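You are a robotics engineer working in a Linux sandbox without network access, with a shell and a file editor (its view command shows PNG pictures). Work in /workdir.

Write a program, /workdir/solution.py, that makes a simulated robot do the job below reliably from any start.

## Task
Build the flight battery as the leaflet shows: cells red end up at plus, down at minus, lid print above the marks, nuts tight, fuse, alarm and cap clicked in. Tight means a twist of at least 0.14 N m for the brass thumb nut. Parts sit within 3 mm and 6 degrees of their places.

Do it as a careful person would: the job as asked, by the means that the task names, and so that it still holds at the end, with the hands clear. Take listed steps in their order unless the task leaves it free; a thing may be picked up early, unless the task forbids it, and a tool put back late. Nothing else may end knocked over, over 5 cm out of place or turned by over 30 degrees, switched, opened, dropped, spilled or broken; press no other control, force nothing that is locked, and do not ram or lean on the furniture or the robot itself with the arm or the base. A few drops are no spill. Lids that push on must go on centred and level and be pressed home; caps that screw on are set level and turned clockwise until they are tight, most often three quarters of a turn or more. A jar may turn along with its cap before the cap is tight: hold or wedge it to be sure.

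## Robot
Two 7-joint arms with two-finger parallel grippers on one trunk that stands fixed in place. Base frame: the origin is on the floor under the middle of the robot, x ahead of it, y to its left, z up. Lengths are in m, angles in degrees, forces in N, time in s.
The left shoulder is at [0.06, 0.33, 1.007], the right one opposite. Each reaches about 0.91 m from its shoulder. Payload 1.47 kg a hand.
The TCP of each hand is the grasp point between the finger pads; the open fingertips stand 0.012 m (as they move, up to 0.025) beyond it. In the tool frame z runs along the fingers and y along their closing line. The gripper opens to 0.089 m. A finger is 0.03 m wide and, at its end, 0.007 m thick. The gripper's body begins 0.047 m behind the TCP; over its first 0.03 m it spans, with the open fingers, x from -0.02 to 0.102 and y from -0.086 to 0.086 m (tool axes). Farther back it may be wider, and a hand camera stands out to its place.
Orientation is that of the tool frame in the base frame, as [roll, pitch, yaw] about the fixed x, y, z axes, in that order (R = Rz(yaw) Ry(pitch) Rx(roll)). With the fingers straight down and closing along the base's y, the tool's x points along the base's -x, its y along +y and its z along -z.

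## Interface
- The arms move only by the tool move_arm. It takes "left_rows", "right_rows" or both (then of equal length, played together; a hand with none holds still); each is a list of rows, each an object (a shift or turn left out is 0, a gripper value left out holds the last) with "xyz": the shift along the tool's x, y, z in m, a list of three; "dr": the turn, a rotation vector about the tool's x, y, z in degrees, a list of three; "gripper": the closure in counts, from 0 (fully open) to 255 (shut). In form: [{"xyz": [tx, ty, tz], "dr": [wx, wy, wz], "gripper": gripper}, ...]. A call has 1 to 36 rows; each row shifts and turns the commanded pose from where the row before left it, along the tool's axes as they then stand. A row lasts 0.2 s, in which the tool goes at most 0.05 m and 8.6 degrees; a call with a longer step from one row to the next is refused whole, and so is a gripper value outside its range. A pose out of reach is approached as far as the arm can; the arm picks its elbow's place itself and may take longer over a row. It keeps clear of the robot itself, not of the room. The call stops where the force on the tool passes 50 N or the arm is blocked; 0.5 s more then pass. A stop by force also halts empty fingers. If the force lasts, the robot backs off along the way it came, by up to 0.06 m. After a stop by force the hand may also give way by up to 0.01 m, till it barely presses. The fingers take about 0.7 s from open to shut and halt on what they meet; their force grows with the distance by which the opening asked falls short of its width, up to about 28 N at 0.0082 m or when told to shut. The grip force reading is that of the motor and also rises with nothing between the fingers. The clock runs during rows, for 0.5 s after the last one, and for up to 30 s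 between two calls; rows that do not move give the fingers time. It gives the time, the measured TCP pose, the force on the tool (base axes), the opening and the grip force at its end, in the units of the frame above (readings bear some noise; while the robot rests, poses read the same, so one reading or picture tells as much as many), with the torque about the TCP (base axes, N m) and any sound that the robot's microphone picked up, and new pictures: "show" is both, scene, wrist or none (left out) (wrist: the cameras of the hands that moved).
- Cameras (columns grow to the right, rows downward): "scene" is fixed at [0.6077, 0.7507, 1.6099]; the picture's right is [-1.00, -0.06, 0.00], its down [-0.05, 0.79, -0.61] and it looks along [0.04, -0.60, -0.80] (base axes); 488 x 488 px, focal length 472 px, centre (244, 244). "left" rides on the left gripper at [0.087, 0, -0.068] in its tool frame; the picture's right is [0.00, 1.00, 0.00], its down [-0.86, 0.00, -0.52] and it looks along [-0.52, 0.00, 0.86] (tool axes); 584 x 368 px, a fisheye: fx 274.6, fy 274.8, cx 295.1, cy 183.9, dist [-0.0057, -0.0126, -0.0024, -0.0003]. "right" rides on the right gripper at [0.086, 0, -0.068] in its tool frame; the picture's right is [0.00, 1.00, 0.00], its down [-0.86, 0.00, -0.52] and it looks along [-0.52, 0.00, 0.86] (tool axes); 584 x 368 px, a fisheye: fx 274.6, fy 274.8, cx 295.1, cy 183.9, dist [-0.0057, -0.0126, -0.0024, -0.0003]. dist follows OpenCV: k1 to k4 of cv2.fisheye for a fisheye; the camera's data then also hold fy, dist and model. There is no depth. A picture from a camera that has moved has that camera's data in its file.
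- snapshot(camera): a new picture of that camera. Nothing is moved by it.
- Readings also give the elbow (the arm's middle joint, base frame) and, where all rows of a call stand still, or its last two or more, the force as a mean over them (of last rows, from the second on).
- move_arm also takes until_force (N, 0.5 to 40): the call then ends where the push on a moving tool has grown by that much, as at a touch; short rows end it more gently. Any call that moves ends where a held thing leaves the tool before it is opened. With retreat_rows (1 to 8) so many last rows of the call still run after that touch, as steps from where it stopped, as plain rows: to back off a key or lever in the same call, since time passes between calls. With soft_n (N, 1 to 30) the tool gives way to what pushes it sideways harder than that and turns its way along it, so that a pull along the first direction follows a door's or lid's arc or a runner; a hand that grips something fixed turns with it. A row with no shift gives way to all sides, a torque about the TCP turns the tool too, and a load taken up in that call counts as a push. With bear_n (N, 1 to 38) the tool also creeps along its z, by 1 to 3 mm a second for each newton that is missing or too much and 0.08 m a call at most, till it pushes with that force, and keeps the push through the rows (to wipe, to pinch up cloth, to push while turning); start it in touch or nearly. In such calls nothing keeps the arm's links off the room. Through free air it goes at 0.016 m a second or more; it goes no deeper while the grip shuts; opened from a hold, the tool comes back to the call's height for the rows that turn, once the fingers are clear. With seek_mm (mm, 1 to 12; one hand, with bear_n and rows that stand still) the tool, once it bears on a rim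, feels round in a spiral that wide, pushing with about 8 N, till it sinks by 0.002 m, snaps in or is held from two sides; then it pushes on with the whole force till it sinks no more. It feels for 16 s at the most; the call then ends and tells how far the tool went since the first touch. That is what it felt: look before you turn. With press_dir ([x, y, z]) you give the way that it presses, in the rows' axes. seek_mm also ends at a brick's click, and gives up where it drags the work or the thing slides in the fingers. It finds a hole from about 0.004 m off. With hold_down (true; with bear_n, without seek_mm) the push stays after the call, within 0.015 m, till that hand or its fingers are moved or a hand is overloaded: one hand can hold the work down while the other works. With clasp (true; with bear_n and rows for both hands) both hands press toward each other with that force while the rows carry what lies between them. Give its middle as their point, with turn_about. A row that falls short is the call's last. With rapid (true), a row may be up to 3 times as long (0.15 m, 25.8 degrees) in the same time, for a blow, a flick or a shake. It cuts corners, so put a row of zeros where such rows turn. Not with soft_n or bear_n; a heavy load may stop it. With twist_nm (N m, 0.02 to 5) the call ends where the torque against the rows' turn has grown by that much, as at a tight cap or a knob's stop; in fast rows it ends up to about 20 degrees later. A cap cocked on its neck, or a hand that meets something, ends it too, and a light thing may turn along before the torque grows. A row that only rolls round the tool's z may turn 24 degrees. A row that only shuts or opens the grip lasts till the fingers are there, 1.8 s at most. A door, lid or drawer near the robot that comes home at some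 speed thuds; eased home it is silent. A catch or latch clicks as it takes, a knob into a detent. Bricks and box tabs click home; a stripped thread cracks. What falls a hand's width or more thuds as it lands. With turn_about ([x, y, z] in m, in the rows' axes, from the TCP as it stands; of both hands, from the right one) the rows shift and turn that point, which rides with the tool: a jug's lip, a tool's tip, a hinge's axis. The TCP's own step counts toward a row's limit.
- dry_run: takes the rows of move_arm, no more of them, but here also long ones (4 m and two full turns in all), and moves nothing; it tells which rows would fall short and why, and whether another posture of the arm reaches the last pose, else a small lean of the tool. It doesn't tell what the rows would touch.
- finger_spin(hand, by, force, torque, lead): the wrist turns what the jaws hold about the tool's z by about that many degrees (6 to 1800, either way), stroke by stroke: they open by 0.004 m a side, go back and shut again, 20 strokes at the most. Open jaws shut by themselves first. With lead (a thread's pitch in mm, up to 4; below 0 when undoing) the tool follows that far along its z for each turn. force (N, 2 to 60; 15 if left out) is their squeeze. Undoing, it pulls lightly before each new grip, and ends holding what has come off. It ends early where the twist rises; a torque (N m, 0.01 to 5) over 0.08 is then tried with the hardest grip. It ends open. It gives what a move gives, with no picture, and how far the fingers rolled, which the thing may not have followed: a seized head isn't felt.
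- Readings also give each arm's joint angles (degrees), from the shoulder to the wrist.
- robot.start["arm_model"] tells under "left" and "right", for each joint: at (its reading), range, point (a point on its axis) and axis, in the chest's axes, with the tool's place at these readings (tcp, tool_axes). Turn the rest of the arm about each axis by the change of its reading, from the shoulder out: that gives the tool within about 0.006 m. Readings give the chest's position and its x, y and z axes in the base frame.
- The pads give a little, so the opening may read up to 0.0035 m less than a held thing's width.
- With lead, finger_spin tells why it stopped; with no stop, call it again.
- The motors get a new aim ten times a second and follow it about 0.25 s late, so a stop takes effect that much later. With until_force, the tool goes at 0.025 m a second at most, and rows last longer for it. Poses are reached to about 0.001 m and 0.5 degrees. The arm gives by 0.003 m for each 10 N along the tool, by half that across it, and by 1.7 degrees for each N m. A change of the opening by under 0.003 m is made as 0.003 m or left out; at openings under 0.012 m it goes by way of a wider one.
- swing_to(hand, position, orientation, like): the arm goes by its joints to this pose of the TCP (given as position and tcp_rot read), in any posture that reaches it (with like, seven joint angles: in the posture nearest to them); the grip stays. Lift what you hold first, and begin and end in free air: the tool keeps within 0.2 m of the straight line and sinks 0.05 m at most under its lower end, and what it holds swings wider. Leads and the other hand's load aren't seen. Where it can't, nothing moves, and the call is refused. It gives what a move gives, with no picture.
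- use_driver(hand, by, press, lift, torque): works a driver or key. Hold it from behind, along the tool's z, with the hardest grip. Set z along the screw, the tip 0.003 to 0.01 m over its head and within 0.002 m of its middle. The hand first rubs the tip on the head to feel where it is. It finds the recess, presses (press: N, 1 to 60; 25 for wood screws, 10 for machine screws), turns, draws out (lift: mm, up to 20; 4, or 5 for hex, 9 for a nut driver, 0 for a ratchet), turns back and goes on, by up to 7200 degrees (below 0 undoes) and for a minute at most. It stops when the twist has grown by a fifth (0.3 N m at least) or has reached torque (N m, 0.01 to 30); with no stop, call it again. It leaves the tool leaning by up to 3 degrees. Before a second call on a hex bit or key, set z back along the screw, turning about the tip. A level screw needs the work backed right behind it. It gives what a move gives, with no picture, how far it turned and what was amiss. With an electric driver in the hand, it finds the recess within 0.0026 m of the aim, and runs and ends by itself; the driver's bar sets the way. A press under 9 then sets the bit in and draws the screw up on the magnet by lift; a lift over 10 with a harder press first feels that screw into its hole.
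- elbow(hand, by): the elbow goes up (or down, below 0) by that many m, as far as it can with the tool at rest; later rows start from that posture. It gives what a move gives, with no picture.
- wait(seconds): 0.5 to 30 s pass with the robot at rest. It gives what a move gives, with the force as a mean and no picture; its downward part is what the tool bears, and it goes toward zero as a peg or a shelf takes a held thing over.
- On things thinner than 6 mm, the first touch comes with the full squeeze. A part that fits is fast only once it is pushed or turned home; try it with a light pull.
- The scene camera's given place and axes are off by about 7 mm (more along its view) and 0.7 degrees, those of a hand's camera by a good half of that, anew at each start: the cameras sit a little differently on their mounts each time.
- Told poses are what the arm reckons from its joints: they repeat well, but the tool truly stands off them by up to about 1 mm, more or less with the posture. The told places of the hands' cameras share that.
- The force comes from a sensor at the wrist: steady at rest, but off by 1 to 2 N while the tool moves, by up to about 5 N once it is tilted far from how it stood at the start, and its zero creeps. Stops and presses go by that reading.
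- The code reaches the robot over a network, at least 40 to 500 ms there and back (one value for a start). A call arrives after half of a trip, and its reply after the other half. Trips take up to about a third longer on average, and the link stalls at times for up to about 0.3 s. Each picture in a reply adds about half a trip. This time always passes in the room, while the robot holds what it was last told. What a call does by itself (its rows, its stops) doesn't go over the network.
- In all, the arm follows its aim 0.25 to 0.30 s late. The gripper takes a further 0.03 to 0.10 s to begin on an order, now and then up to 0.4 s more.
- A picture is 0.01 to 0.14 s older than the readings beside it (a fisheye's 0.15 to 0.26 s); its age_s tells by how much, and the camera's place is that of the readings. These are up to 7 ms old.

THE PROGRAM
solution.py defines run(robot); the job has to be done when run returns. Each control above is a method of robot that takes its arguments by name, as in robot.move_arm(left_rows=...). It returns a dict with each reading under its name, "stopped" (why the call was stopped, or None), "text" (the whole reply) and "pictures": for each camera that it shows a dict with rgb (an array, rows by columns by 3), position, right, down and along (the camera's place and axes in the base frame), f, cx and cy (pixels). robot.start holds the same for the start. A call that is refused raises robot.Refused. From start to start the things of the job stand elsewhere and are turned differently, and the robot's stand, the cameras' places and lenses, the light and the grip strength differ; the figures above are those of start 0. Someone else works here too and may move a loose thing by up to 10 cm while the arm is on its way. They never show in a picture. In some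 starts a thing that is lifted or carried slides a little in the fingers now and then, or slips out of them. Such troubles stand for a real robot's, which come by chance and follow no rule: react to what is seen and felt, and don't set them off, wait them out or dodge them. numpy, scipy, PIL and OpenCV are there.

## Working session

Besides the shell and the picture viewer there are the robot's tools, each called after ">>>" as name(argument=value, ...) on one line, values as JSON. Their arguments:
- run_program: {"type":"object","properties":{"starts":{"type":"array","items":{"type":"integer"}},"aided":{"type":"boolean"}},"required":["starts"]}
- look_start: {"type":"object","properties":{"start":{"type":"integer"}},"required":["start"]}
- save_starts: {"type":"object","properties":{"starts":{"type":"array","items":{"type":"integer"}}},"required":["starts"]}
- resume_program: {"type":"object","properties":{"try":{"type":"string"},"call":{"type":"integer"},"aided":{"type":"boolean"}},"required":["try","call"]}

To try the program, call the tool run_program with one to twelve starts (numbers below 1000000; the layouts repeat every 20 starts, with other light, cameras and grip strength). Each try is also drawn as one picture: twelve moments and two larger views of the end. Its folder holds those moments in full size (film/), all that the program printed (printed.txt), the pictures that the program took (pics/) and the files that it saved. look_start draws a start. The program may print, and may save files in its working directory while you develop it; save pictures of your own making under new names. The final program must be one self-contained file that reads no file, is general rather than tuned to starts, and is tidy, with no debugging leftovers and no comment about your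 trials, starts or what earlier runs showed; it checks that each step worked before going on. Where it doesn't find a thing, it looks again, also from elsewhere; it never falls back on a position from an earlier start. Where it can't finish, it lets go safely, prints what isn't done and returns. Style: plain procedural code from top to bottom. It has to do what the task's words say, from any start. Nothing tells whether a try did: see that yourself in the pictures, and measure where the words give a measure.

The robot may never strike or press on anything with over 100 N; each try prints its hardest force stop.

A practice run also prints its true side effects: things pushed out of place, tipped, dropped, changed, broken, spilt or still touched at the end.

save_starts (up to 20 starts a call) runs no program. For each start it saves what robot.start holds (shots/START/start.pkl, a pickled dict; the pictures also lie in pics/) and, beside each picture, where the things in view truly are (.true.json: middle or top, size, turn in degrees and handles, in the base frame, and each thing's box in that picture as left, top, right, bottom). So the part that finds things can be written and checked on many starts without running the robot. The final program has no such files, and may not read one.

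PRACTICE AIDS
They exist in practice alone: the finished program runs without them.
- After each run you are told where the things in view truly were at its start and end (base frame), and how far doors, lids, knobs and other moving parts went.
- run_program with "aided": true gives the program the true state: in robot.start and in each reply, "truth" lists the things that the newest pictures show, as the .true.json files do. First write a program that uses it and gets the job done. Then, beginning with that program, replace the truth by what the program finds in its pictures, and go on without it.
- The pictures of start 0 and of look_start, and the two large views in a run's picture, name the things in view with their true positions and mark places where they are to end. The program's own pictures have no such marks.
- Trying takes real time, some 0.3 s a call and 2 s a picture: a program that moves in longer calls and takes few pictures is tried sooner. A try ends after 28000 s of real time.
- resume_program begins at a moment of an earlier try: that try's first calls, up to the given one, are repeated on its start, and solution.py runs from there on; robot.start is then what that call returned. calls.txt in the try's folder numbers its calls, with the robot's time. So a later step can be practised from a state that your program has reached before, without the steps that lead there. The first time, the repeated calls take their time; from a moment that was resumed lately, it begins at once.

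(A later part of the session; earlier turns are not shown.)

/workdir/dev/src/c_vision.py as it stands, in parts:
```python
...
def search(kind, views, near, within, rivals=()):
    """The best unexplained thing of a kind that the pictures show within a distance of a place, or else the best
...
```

View /workdir/runs/038_start709/film.png

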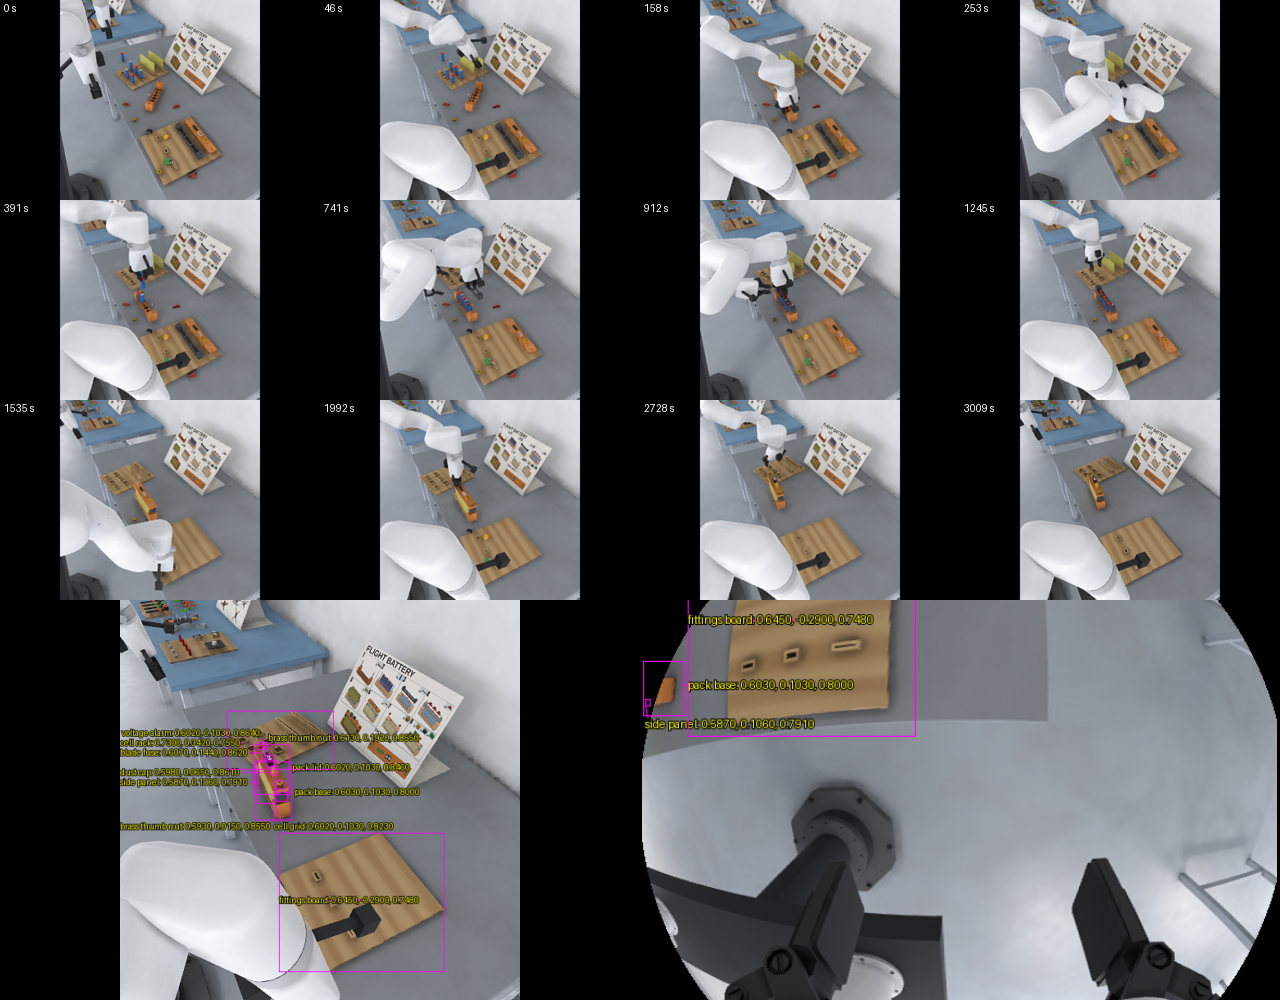

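```bash
cd /workdir; awk '$1>=1050 && $1<=1125' runs/038_start708/log.txt | cut -c1-210 | grep -v "views \[" | head -90; cat dev/dbg.py | tail -50
```

```text
1050 1928     . move_arm right [589.1 133.4 881.2] F [-0.6, -1.4, 15.1] T [-0.22, -0.18, -0.12] w28.8  
1051 1929     . move_arm right [589.1 133.5 881.2] F [0.7, -0.2, 15.6] T [-0.23, -0.27, -0.12] w28.8  
1052 1930     . move_arm right [588.9 133.5 881.1] F [1.9, 1.3, 16.0] T [-0.22, -0.35, -0.08] w28.8  
1053 1931     . move_arm right [588.9 133.5 881. ] F [1.8, 1.1, 17.2] T [-0.22, -0.34, -0.09] w28.8  
1054 1932     . move_arm right [589.1 133.6 881. ] F [-0.6, -1.1, 19.0] T [-0.22, -0.35, -0.12] w28.8  
1055 1932     . move_arm right [589.  133.6 880.8] F [-0.4, -0.4, 20.8] T [-0.22, -0.41, -0.15] w28.8  
1056 1933     . move_arm right [588.9 133.6 880.7] F [0.5, 0.6, 21.5] T [-0.17, -0.45, -0.11] w28.8  
1057 1934     . move_arm right [588.9 133.6 880.7] F [0.6, 0.3, 22.7] T [-0.16, -0.44, -0.1] w28.8  
1058 1935     . move_arm right [588.7 133.3 880.7] F [-0.3, -0.1, 23.8] T [-0.17, -0.49, -0.12] w29.2  
1059 1936     . move_arm right [587.1 133.6 879.4] F [-0.4, 0.1, 23.3] T [-0.13, -0.49, -0.07] w29.2  
1060 1937     . move_arm right [585.7 133.6 877.2] F [-2.7, -0.7, 23.2] T [-0.15, -0.46, -0.12] w28.8  
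1061 1938     . move_arm right [584.3 133.6 875.3] F [-1.7, 0.4, 22.3] T [-0.22, -0.42, -0.09] w28.8  
1062 1938     . move_arm right [584.4 133.7 875.2] F [-1.8, 0.2, 23.2] T [-0.24, -0.42, -0.09] w28.8  
1063 1939     . move_arm right [584.2 133.7 875.2] F [-0.1, 1.5, 24.0] T [-0.29, -0.43, -0.08] w28.8  
1064 1940     . move_arm right [584.1 133.7 875.1] F [0.3, 0.6, 26.3] T [-0.34, -0.43, -0.03] w28.8  
1065 1943    < press = 0.0004 
1065 1943   < lower_in = None 
1065 1943   > let_go(right 0.0450)
1066 1943    . move_arm right [584.  133.3 875.1] F [1.4, 0.9, 0.0] T [-0.07, 0.12, -0.09] w45.2  heard: thud
1067 1946   < let_go = None 
1070 1947    < height_over(fuse[609.  132.9 864.2] up[-0.01  0.04  1.  ] yaw-91.4 m0.76 f0.92 seat(fuse [-41.   0.  20.])) = 0.0015 
1070 1947    measure#149 sits fuse 159/307 d[ 2.29 -0.51 -0.08] r[0.5 3.  1.1]; lid 520/590 d[0.57 0.11 0.44] r[ 0.   0.  -0.1]
1070 1947    < height_over(fuse[615.9 132.  863.8] up[-0.01 -0.05  1.  ] yaw-90.2 m0.76 f0.92 seat(fuse [-41.   0.  20.])) = 0.0009 
1070 1947   < sits(fuse[609.  132.9 864.2] up[-0.01  0.04  1.  ] yaw-91.4 m0.76 f0.92 seat(fuse [-41.   0.  20.]) [[0.0001, 0.0001, 0.0001, 0.0009, 0.0009, 0.0009],[0.0015, 0.0015, 0.0015, 0.0052, 0.0052, 0.005
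1070 1947  < insert = None 4s
1070 1947  > make_fast(fuse[615.9 132.  863.8] up[-0.01 -0.05  1.  ] yaw-90.2 m0.76 f0.92 seat(fuse [-41.   0.  20.]))
1070 1947   > press_home(fuse[615.9 132.  863.8] up[-0.01 -0.05  1.  ] yaw-90.2 m0.76 f0.92 seat(fuse [-41.   0.  20.]))
1073 1953    . move_arm left [653.5 160.6 940.9] F [-1.2, 2.1, -0.1] T [-0.23, -0.13, 0.24] w60.0  
1075 1960    < height_over(fuse[615.9 132.  863.8] up[-0.01 -0.05  1.  ] yaw-90.2 m0.76 f0.92 seat(fuse [-41.   0.  20.])) = 0.0009 
1077 1961     < height_over(fuse[615.9 132.  863.8] up[-0.01 -0.05  1.  ] yaw-90.2 m0.76 f0.92 seat(fuse [-41.   0.  20.])) = 0.0009 
1077 1961     measure#150 sits fuse 45/124 d[-0.08  0.94 -0.36] r[ 0.   0.4 -0.2]; lid 201/211 d[-0.28 -0.5  -0.04] r[-0.  -0.  -0.1]
1077 1961    < sits(fuse[615.9 132.  863.8] up[-0.01 -0.05  1.  ] yaw-90.2 m0.76 f0.92 seat(fuse [-41.   0.  20.]) [[0.0001, 0.0001, 0.0001, 0.0009, 0.0009, 0.0009],[0.0015, 0.0015, 0.0015, 0.0052, 0.0052, 0.00
1077 1961    SETBACK press_home the fuse is not in its place
1077 1961 > free_hands()
1079 1966 < free_hands = None 
1079 1966 > take_stock(0.0000)
1080 1966  . move_arm left [ 419.8  499.9 1000.3] F [-0.3, 0.4, 0.5] T [-0.04, 0.0, -0.04] w88.8  
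1094 1983  . move_arm right [ 420.4 -499.3  999.9] F [0.6, 0.3, 0.1] T [-0.03, 0.1, 0.0] w88.4  
1107 2000  measure#151 is_there tray 1540/1648 d[ 0.42  0.27 -0.38] r[0.  0.  0.1]
1107 2000  measure#152 is_there rack 2202/3287 d[ 0.11  0.6  -0.1 ] r[-0.   0.  -0.2]
1107 2000  measure#153 is_there cap 360/459 d[-0.14 -0.01 -0.02] r[ 0.2 -0.5 -0.1]
1107 2000  measure#154 is_there alarm 752/952 d[-0.06  0.04  0.08] r[ 0.2 -0.   0. ]
1107 2000  measure#155 is_there fuse 148/280 d[-0.48 -0.2  -0.39] r[-0.1  0.4 -0.3]
1107 2000  > find_pack()
1107 2000   measure#156 is_there lid 761/897 d[-1.01  0.12 -0.17] r[0.  0.  0.1]
1107 2000  < find_pack = None 
1107 2000  < search(fuse [0.7, 0.0] 1) = fuse[506.5 175.2 745. ] up[ 0.01  1.   -0.02] yaw65.0 m0.81 f0.83 
1107 2000  measure#157 take_stock tray 2592/2789 d[-0.52 -0.16 -0.03] r[ 0.  0. -0.]; rack 2409/3656 d[-0.59  0.17 -0.04] r[-0.   0.1  0. ]
1107 2000 < take_stock = None 5s
1107 2000 > advance(seat(fuse [-41.   0.  20.]))
1107 2000  > inspect(fuse[506.5 175.2 744. ] up[-0.  1.  0.] yaw65.0 m0.81 f0.83)
1108 2000   . move_arm left [ 420.2  500.  1000.5] F [0.0, 0.3, 0.0] T [-0.03, 0.01, -0.03] w88.8  
1120 2022  < inspect = [{},{},{}] 2s
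1120 2022  < plan_transfer(fuse[506.7 175.  744. ] up[-0.  1.  0.] yaw64.3 m0.81 f0.83 arr [0.0, 0.0] [0.0, 0.0, 0.038]) = plan(right c7.9 X place lean 89 open 45/45) 3s
1120 2022  > pick(fuse[506.7 175.  744. ] up[-0.  1.  0.] yaw64.3 m0.81 f0.83 plan(right c7.9 X place lean 89 open 45/45))
1120 2022   > grasp(fuse[506.7 175.  744. ] up[-0.  1.  0.] yaw64.3 m0.81 f0.83 plan(right c7.9 X place lean 89 open 45/45))
1123 2031    . move_arm right [ 420.4 -499.7 1000.1] F [0.6, 0.5, 0.2] T [-0.06, 0.09, 0.0] w88.4  
    for t in P.things: t['shape']=P.shape_of(t['kind'])
    for k in('holding','mounts','whites','readings','aims','homes'): getattr(P,k).clear(); getattr(P,k).update(s.get(k,{}))
    G['seats']=s['seats']; return s
def patch():
    pictures,measure,build=P.pictures,P.measure,P.build
    def pics(robot,*hands):
        views=pictures(robot,*hands)
        for v in views:
            G['view']+=1; v['id']=G['view']
            pickle.dump({**{k:x for k,x in v.items() if k not in('rgb','hands')},'png':cv2.imencode('.png',v['rgb'])[1],'hands':[(h['pose'],P.readings[n+'_gripper_width']) for h,n in zip(v['hands'],(v['hand'],P.OTHER[v['hand']]))],'things':[(t['kind'],t['pose']) for t in P.things]},open('view%03d.pkl'%v['id'],'wb'))
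        log('views',[(v['id'],v['hand'][0]) for v in views]); return views
    def meas(groups,views,*a,**k):
        caller=sys._getframe(1).f_code.co_name
        if caller in('sharpened',): return measure(groups,views,*a,**k)
        targets=[g[0] for g in groups]
        before=[t['pose'] for t in targets]; r=measure(groups,views,*a,**k); G['meas']+=1
        pickle.dump({'views':[v['id'] for v in views],'targets':[(t['kind'],b,t['pose']) for t,b in zip(targets,before)],'things':[(t['kind'],t['pose']) for t in P.all_but(*targets)],'args':a,'refined':[v['refined'] for v in views],'riders':[[t['kind'] for t in g[1:]] for g in groups]},open('meas%03d.pkl'%G['meas'],'wb'))
        log('measure#%d'%G['meas'],caller,'; '.join('%s %d/%d d%s r%s'%(t['kind'],*f,(P.middle_of(t)-P.carry(b,t['shape']['middle']))*1000,np.degrees(P.turn_vector(t['pose'][:3,:3]@b[:3,:3].T)).round(1)) for t,b,f in zip(targets,before,r)))
        return r
    def bld(robot,seats): G['seats']=seats; return build(robot,seats)
    P.pictures,P.measure,P.build=pics,meas,bld
    for n in open('/workdir/dev/trace.txt').read().split():
        if hasattr(P,n.lstrip('-')): trace(n.lstrip('-'),not n.startswith('-'))
    travel=P.travel
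    def trav(robot,hand,goal,*a):
        r=travel(robot,hand,goal,*a)
        if not r: log('travel FAILED',hand,fmt(goal))
        return r
    P.travel=trav
def run(robot,hook=None):
    G['f']=open('log.txt','w'); shutil.copy('/workdir/dev/prog.py','prog_used.py'); patch(); r=Robot(robot); t0=time.time()
    try:
        if hook: hook(r)
        else: P.run(r)
    except SystemExit: log('exit')
    except Exception: log(traceback.format_exc()); print(traceback.format_exc()[-600:])
    log('END real %.0f cpu %.0f mem %d'%(time.time()-t0,time.process_time(),resource.getrusage(resource.RUSAGE_SELF).ru_maxrss/1000))
def resume(path,fix=None):
    def hook(r):
        s=restore(path); G['calls']=int(path[-8:-4]); P.note({k:v for k,v in r.start.items() if k!='arm_model'})
        if fix and fix(r,s): return
        if s['name'] in('bring_base_near','find_marks'):
            if s['name']=='bring_base_near': P.persist(r,P.bring_base_near)
            G['seats']=P.seats_of(P.persist(r,P.find_marks))
        elif s['name']=='insert':
            t=P.holding[s['args'][0]['hand']]['thing']; P.insert(r,*s['args']); P.make_fast(r,t,s['args'][1])
        elif s['name']=='free_hands': P.free_hands(r); P.take_stock(r,0)
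        elif s['name']=='tighten_nuts': P.persist(r,P.tighten_nuts)
        P.build(r,G['seats']); P.free_hands(r)
    return hook
```

```bash
cd /workdir; awk '$1>=1005 && $1<=1050' runs/038_start708/log.txt | cut -c1-210 | head -90
```

```text
1005 1869   views [(214, 'r')]
1005 1869  < inspect = [{},{},{}] 
1005 1869  < plan_transfer(fuse[ 654.  -293.8  753. ] up[-0.24 -0.9  -0.35] yaw-161.4 m0.76 f0.92 arr [0.0, 0.0] [0.0, 0.0, 0.038]) = plan(right c8.0 X place lean 47 open 34/45) 4s
1005 1869  > pick(fuse[ 654.  -293.8  753. ] up[-0.24 -0.9  -0.35] yaw-161.4 m0.76 f0.92 plan(right c8.0 X place lean 47 open 34/45))
1005 1869   > grasp(fuse[ 654.  -293.8  753. ] up[-0.24 -0.9  -0.35] yaw-161.4 m0.76 f0.92 plan(right c8.0 X place lean 47 open 34/45))
1006 1869    . move_arm right [ 664.2 -263.6  815.7] F [1.6, 1.4, 0.5] T [-0.13, 0.24, -0.14] w88.8  
1011 1881    views [(215, 'r')]
1011 1881    measure#142 grasp fuse 182/201 d[ 0.54 -1.11 -0.23] r[0.4 0.  0.2]
1011 1881    measure#143 grasp fuse 770/926 d[ 0.57 -0.92 -0.51] r[-0.4 -0.4  0.1]
1012 1881    . move_arm right [ 648.1 -326.7  818.4] F [-0.6, -1.2, 0.2] T [0.03, -0.05, -0.11] w34.0  
1014 1884    . move_arm right [ 655.7 -316.1  775.4] F [-0.3, -1.1, 0.4] T [0.02, -0.04, -0.08] w34.0  
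1015 1887    . move_arm right [ 656.6 -315.3  770.2] F [-0.5, -1.2, 0.5] T [0.01, -0.05, -0.1] w34.0  
1017 1890    . move_arm right [ 656.6 -315.3  770.2] F [-0.8, -0.7, 0.3] T [0.0, -0.06, -0.12] w28.8  
1017 1891   < grasp = 0.7000 
1019 1894  < pick = None 
1019 1894  > insert(plan(right c8.0 X place lean 47 open 34/45) seat(fuse [-41.   0.  20.]) P[-41.1  -0.   20. ] z[-0. -0.  1.] x[ 1.  0. -0.])
1019 1894   > offer(right seat(fuse [-41.   0.  20.]) P[-41.1  -0.   20. ] z[-0. -0.  1.] x[ 1.  0. -0.])
1026 1902    views [(216, 'r')]
1026 1902    measure#144 is_there lid 295/347 d[0.57 0.13 0.03] r[ 0.  -0.   0.2]
1026 1902    > watch(right seat(fuse [-41.   0.  20.]) P[-41.1  -0.   20. ] z[-0. -0.  1.] x[ 1.  0. -0.])
1028 1909    < watch = True 
1028 1909    > align([right,left] seat(fuse [-41.   0.  20.]) P[-41.1  -0.   20. ] z[-0. -0.  1.] x[ 1.  0. -0.] 0.0250)
1032 1911     views [(217, 'r'), (218, 'l')]
1032 1911     measure#145 measure_held fuse 194/322 d[-0.09  0.03 -1.04] r[ 0.3  0.6 -0.5]; lid 515/616 d[0.43 0.11 0.18] r[ 0.  -0.  -0.2]
1032 1911     < follow_slide(right) = None 
1032 1911     measure#146 measure_held fuse 215/321 d[ 1.42 -0.01 -0.44] r[ 0.2 -0.9 -0.1]; lid 513/615 d[0.24 0.14 0.2 ] r[ 0.  -0.  -0.3]
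1032 1911     < misfit(fuse[613.2 132.2 886.5] up[-0.01 -0.03  1.  ] yaw-91.5 m0.76 f0.92 P[613.5 132.4 881.2] z[-0. -0.  1.] x[-0.02 -1.   -0.  ]) = 0.0007 
1032 1911    < align = None 
1032 1911   < offer = [right,left] 3s
1032 1911   > lower_in([right,left] seat(fuse [-41.   0.  20.]) P[-41.1  -0.   20. ] z[-0. -0.  1.] x[ 1.  0. -0.])
1032 1911    > align([right,left] seat(fuse [-41.   0.  20.]) P[-41.1  -0.   20. ] z[-0. -0.  1.] x[ 1.  0. -0.] 0.0130)
1036 1914     views [(219, 'r'), (220, 'l')]
1036 1914     measure#147 measure_held fuse 212/322 d[-0.08  0.08  0.04] r[ 0.3 -0.1 -0.1]; lid 508/589 d[ 0.2  -0.02  0.3 ] r[ 0. -0.  0.]
1036 1914     < follow_slide(right) = None 
1036 1914     measure#148 measure_held fuse 235/336 d[-0.    0.07 -0.32] r[ 0.1 -3.4 -0. ]; lid 510/591 d[ 0.12 -0.01  0.31] r[ 0. -0.  0.]
1036 1914     < misfit(fuse[613.4 132.2 876. ] up[ 0.   -0.04  1.  ] yaw-91.4 m0.76 f0.92 P[613.6 132.4 869.3] z[-0. -0.  1.] x[-0.02 -1.   -0.  ]) = 0.0007 
1036 1914    < align = None 
1038 1916    . move_arm right [589.  133.1 881.7] F [1.6, 0.5, 0.5] T [-0.04, 0.14, -0.06] w28.8 stopped in row 11 (right hand): TOUCH 
1038 1919    < height_over(fuse[613.6 132.5 869.8] up[-0.  0.  1.] yaw-91.5 m0.76 f0.92 seat(fuse [-41.   0.  20.])) = 0.0071 
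1038 1919    > press(right 0.8747 0.0068 26)
1042 1921     . move_arm right [588.9 133.2 881.5] F [1.6, 0.8, 5.5] T [-0.1, 0.04, -0.12] w28.8  
1043 1922     . move_arm right [589.  133.2 881.5] F [1.1, 0.7, 6.7] T [-0.1, -0.02, -0.1] w28.8  
1044 1923     . move_arm right [589.  133.2 881.5] F [0.5, 0.0, 7.8] T [-0.11, -0.04, -0.09] w28.8  
1045 1924     . move_arm right [589.1 133.3 881.5] F [0.4, -0.5, 8.8] T [-0.12, -0.03, -0.1] w28.8  
1046 1925     . move_arm right [589.  133.3 881.4] F [0.7, -1.3, 9.9] T [-0.12, -0.07, -0.08] w28.8  
1047 1926     . move_arm right [589.  133.3 881.4] F [0.9, 0.2, 10.3] T [-0.15, -0.13, -0.1] w28.8  
1048 1926     . move_arm right [589.  133.3 881.3] F [0.3, 0.1, 11.7] T [-0.2, -0.14, -0.13] w28.8  
1049 1927     . move_arm right [588.8 133.3 881.2] F [2.2, 1.2, 12.2] T [-0.19, -0.2, -0.08] w28.8  
1050 1928     . move_arm right [589.1 133.4 881.2] F [-0.6, -1.4, 15.1] T [-0.22, -0.18, -0.12] w28.8  
```

```bash
cd /workdir/dev; cat > t60.py <<'EOF'
import glob,re,sys,numpy as np
for d in sorted(glob.glob('/workdir/runs/03[45789]_*')+glob.glob('/workdir/runs/04*')):
    try: L=open(d+'/log.txt').readlines()
    except: continue
    kind=None
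    for i,l in enumerate(L):
        m=re.search(r'> (lower_in|press_home)\(.*seat\((\w+)',l)
        if m: fn,kind=m[1],m[2]
        m=re.search(r'> press\((\w+) ([\d.]+) ([\w.]+) (\d+)',l)
        if m and fn=='lower_in' and kind==sys.argv[1]:
            home=float(m[2])*1000; pts=[]; snap=''
            for x in L[i-2:i]+L[i+1:]:
                if '< press' in x: break
                k=re.search(r'move_arm \w+ \[ *([-\d.]+) +([-\d.]+) +([-\d.]+) *\] F \[([-\d.]+), ([-\d.]+), ([-\d.]+)\]',x)
                if k:
                    pts.append((float(k[3])-home,float(k[6])))
                    if 'snap' in x or 'click' in x: snap='SNAP'; break
            P=np.array(pts); 
            def at(f):
                j=np.flatnonzero(P[:,1]>=f); return '%4.1f'%P[j[0],0] if len(j) else '  - '
            print(d[-12:].replace('_start',' '),'first %4.1f'%P[0,0],'| 5N',at(5),'9N',at(9),'13N',at(13),'18N',at(18),'| end %4.1f F %2.0f'%(P[-1,0],P[:,1].max()),snap)
EOF
python3 t60.py fuse
```

```text
034 409 first  6.7 | 5N  6.2 9N  6.2 13N  3.4 18N   -  | end -0.1 F 14 SNAP
034 410 first  5.9 | 5N  5.5 9N  2.6 13N   -  18N   -  | end -1.4 F 13 SNAP
034 411 first  6.3 | 5N  6.1 9N  6.0 13N  5.7 18N   -  | end -0.5 F 14 SNAP
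034 413 first  6.4 | 5N  5.9 9N  5.1 13N  3.0 18N   -  | end -0.6 F 13 SNAP
034 414 first  7.2 | 5N  6.7 9N  6.3 13N  3.8 18N   -  | end  0.2 F 15 SNAP
034 415 first  6.3 | 5N  5.4 9N  3.7 13N   -  18N   -  | end -0.7 F 13 SNAP
034 416 first  6.4 | 5N  5.9 9N  5.2 13N  3.4 18N   -  | end -0.5 F 13 SNAP
034 417 first  7.0 | 5N  5.0 9N  3.4 13N   -  18N   -  | end -0.7 F 10 SNAP
034 419 first  6.7 | 5N  6.0 9N  5.2 13N   -  18N   -  | end -0.4 F 12 SNAP
035 500 first  6.2 | 5N  5.6 9N  3.6 13N  2.5 18N   -  | end -1.0 F 13 SNAP
035 502 first  6.7 | 5N  6.1 9N  5.9 13N  5.7 18N   -  | end -0.7 F 16 SNAP
035 503 first  6.7 | 5N  6.2 9N  4.2 13N   -  18N   -  | end -0.1 F 13 SNAP
035 504 first  7.3 | 5N  6.1 9N  5.8 13N  5.3 18N   -  | end -0.4 F 14 SNAP
035 507 first  7.3 | 5N  6.2 9N  3.9 13N   -  18N   -  | end  0.4 F 11 SNAP
035 509 first  7.3 | 5N  6.5 9N  5.6 13N  3.5 18N   -  | end -0.2 F 14 SNAP
035 515 first  6.7 | 5N  6.2 9N  5.7 13N  3.0 18N   -  | end -0.3 F 13 SNAP
035 516 first  6.4 | 5N  6.0 9N  4.8 13N  2.7 18N   -  | end -1.0 F 14 SNAP
037 600 first  5.5 | 5N  5.2 9N  5.0 13N  2.2 18N   -  | end -1.0 F 14 SNAP
037 602 first  7.1 | 5N  6.1 9N  5.8 13N  5.6 18N   -  | end -0.8 F 14 SNAP
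037 603 first  6.8 | 5N  6.4 9N  5.8 13N  2.8 18N   -  | end -0.5 F 14 SNAP
037 604 first  6.7 | 5N  6.4 9N  6.2 13N  5.9 18N   -  | end -0.4 F 14 SNAP
037 605 first  6.7 | 5N  5.8 9N  3.7 13N   -  18N   -  | end -0.3 F 12 SNAP
037 606 first  6.4 | 5N  5.7 9N  3.8 13N   -  18N   -  | end -0.3 F 12 SNAP
037 607 first  6.4 | 5N  6.0 9N  5.0 13N  2.7 18N   -  | end -0.7 F 14 SNAP
037 608 first  7.2 | 5N  7.4 9N  6.8 13N  4.3 18N   -  | end  0.5 F 14 SNAP
037 612 first  6.8 | 5N  6.1 9N  5.9 13N  3.7 18N   -  | end  0.0 F 14 SNAP
037 618 first  7.0 | 5N  6.2 9N  5.7 13N  3.6 18N   -  | end -0.1 F 14 SNAP
038 701 first  6.5 | 5N  5.9 9N  5.1 13N  3.0 18N   -  | end -0.3 F 13 SNAP
038 708 first  7.0 | 5N  6.8 9N  6.7 13N  6.5 18N  6.3 | end  0.4 F 26 
038 708 first  6.7 | 5N  6.3 9N  6.0 13N  3.1 18N   -  | end -0.2 F 13 SNAP
038 709 first  7.6 | 5N  6.6 9N  6.4 13N  6.1 18N   -  | end -0.1 F 17 SNAP
038 710 first  6.0 | 5N  6.0 9N  5.5 13N  5.3 18N  5.1 | end -0.9 F 19 SNAP
038 711 first  6.9 | 5N  6.9 9N  5.9 13N  5.8 18N  5.2 | end -0.7 F 18 SNAP
038 713 first  8.0 | 5N  6.8 9N  5.8 13N  5.5 18N   -  | end -0.8 F 16 SNAP
038 714 first  6.7 | 5N  6.4 9N  6.0 13N  3.5 18N   -  | end -0.1 F 13 SNAP
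038 717 first  6.5 | 5N  6.0 9N  5.3 13N  3.4 18N   -  | end -0.3 F 14 SNAP
038 718 first  7.4 | 5N  6.3 9N  6.0 13N  5.9 18N   -  | end -0.2 F 17 SNAP
038 719 first  6.4 | 5N  6.0 9N  4.9 13N  2.7 18N   -  | end -1.0 F 13 SNAP
```

```bash
cd /workdir/dev; python3 t60.py cap | tail -32; echo; python3 t60.py alarm | tail -32
```

```text
034 415 first  1.8 | 5N  1.1 9N   -  13N   -  18N   -  | end  0.5 F  8 SNAP
034 416 first  2.1 | 5N  1.6 9N  0.4 13N   -  18N   -  | end  0.4 F 10 SNAP
034 417 first  2.1 | 5N  1.3 9N   -  13N   -  18N   -  | end  0.8 F  5 SNAP
034 419 first  2.3 | 5N  2.3 9N  2.0 13N   -  18N   -  | end  1.1 F  9 SNAP
035 500 first  1.9 | 5N  1.3 9N  1.1 13N  1.0 18N  0.9 | end  0.8 F 27 
035 502 first  6.8 | 5N  2.9 9N   -  13N   -  18N   -  | end  2.0 F  8 SNAP
035 503 first  2.8 | 5N  2.3 9N  1.5 13N   -  18N   -  | end  1.5 F  9 SNAP
035 504 first  2.7 | 5N  2.3 9N  1.3 13N   -  18N   -  | end  1.3 F  9 SNAP
035 509 first  1.9 | 5N  1.7 9N  0.7 13N   -  18N   -  | end  0.7 F 10 SNAP
035 515 first  2.4 | 5N  2.1 9N  0.8 13N   -  18N   -  | end  0.8 F  9 SNAP
035 516 first  2.2 | 5N  2.1 9N  0.8 13N   -  18N   -  | end  0.8 F  9 SNAP
037 600 first  2.5 | 5N  2.1 9N  1.8 13N  1.8 18N  1.6 | end  1.5 F 28 
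037 602 first  4.7 | 5N  1.7 9N  0.7 13N   -  18N   -  | end  0.7 F  9 SNAP
037 603 first  2.1 | 5N  2.0 9N   -  13N   -  18N   -  | end  0.7 F  8 SNAP
037 604 first  2.3 | 5N  1.8 9N  0.8 13N   -  18N   -  | end  0.8 F  9 SNAP
037 605 first  6.3 | 5N  2.8 9N   -  13N   -  18N   -  | end  1.6 F  7 SNAP
037 606 first  2.3 | 5N  2.0 9N   -  13N   -  18N   -  | end  1.0 F  9 SNAP
037 607 first  0.9 | 5N  0.7 9N  0.4 13N   -  18N   -  | end -0.7 F 10 SNAP
037 608 first  5.3 | 5N  1.9 9N  1.8 13N   -  18N   -  | end  0.8 F 11 SNAP
037 612 first  5.0 | 5N  2.2 9N  0.9 13N   -  18N   -  | end  0.9 F  9 SNAP
037 618 first  0.7 | 5N  0.5 9N  0.1 13N  0.2 18N  0.1 | end  0.1 F 30 
037 618 first  2.3 | 5N  2.0 9N   -  13N   -  18N   -  | end  0.9 F  9 SNAP
038 701 first  2.2 | 5N  1.8 9N  0.8 13N   -  18N   -  | end  0.8 F 10 SNAP
038 708 first  1.6 | 5N  1.1 9N  0.9 13N   -  18N   -  | end  0.1 F 10 SNAP
038 709 first  1.9 | 5N  1.8 9N  1.6 13N   -  18N   -  | end  0.7 F 11 SNAP
038 710 first  2.3 | 5N  1.9 9N  1.8 13N   -  18N   -  | end  1.1 F 12 SNAP
038 711 first  4.3 | 5N  3.9 9N  3.2 13N  2.6 18N  2.3 | end -1.8 F 30 
038 713 first  0.3 | 5N  0.3 9N -0.1 13N   -  18N   -  | end -1.1 F 10 SNAP
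038 714 first  2.1 | 5N  1.6 9N  0.7 13N   -  18N   -  | end  0.7 F 10 SNAP
038 717 first  1.8 | 5N  1.5 9N  0.5 13N   -  18N   -  | end  0.5 F 10 SNAP
038 718 first  4.4 | 5N  1.7 9N  0.8 13N   -  18N   -  | end  0.8 F  9 SNAP
038 719 first -0.5 | 5N -0.8 9N -1.8 13N   -  18N   -  | end -1.8 F 10 SNAP

034 416 first  2.3 | 5N  1.9 9N  1.8 13N  1.3 18N   -  | end  0.7 F 14 SNAP
034 417 first  1.8 | 5N  1.0 9N  0.5 13N   -  18N   -  | end -0.4 F 12 SNAP
034 419 first  4.5 | 5N  4.2 9N  4.1 13N   -  18N   -  | end -0.7 F 13 SNAP
035 500 first  2.3 | 5N  2.0 9N  1.6 13N  1.1 18N  0.9 | end -0.4 F 26 SNAP
035 502 first  4.9 | 5N  1.8 9N  1.5 13N  1.3 18N  1.1 | end  0.3 F 25 SNAP
035 503 first  4.9 | 5N  1.3 9N  1.1 13N  0.5 18N   -  | end -0.2 F 16 SNAP
035 504 first  4.7 | 5N  1.5 9N  1.2 13N  0.5 18N   -  | end  0.5 F 14 SNAP
035 507 first  4.9 | 5N  4.8 9N   -  13N   -  18N   -  | end  0.4 F  6 SNAP
035 509 first  2.4 | 5N  1.8 9N  1.4 13N   -  18N   -  | end  1.0 F 12 SNAP
035 515 first  1.4 | 5N  1.3 9N  1.1 13N  1.0 18N   -  | end  0.1 F 15 SNAP
035 516 first  1.6 | 5N  1.4 9N  0.9 13N  0.6 18N   -  | end  0.0 F 15 SNAP
037 600 first  1.3 | 5N  1.1 9N  0.8 13N  0.5 18N   -  | end -0.6 F 16 SNAP
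037 602 first  5.8 | 5N  1.9 9N  1.8 13N  1.6 18N  1.5 | end  1.1 F 28 
037 603 first  4.1 | 5N  1.3 9N  0.9 13N  0.4 18N   -  | end -0.2 F 14 SNAP
037 604 first  1.9 | 5N  1.6 9N  1.5 13N  1.2 18N   -  | end  0.2 F 16 SNAP
037 605 first  2.1 | 5N  1.4 9N  1.2 13N   -  18N   -  | end  0.0 F 13 SNAP
037 606 first  1.6 | 5N  1.5 9N  1.3 13N  1.1 18N   -  | end  0.2 F 16 SNAP
037 607 first  1.3 | 5N  1.3 9N  1.2 13N  1.1 18N   -  | end  0.1 F 17 SNAP
037 608 first  4.3 | 5N  0.7 9N  0.6 13N  0.5 18N   -  | end -0.3 F 16 SNAP
037 612 first  1.9 | 5N  1.7 9N  1.5 13N  1.4 18N   -  | end  0.3 F 15 SNAP
037 618 first  4.8 | 5N  4.6 9N   -  13N   -  18N   -  | end  4.5 F  9 
037 618 first  1.9 | 5N  1.7 9N  1.6 13N  0.9 18N   -  | end  0.1 F 16 SNAP
038 701 first  1.8 | 5N  1.4 9N  1.3 13N  1.1 18N   -  | end  0.0 F 16 SNAP
038 708 first  1.4 | 5N  1.3 9N  1.1 13N  0.9 18N   -  | end  0.2 F 15 SNAP
038 709 first  1.5 | 5N  1.2 9N  1.0 13N  0.8 18N  0.8 | end  0.6 F 28 
038 710 first  4.5 | 5N  4.4 9N  4.3 13N  4.2 18N  0.3 | end -0.6 F 20 SNAP
038 711 first  1.1 | 5N  1.1 9N  0.9 13N  0.7 18N   -  | end -0.3 F 17 SNAP
038 713 first  1.6 | 5N  1.5 9N  1.5 13N  1.3 18N  1.0 | end  0.3 F 32 
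038 714 first  3.0 | 5N  2.7 9N  2.5 13N  1.7 18N  1.1 | end -0.4 F 27 SNAP
038 717 first  1.2 | 5N  1.0 9N  0.8 13N  0.8 18N   -  | end -0.5 F 18 SNAP
038 718 first  2.1 | 5N  1.7 9N  1.7 13N  1.4 18N   -  | end  0.3 F 15 SNAP
038 719 first  4.2 | 5N  4.0 9N  0.5 13N  0.3 18N   -  | end -0.6 F 15 SNAP
```

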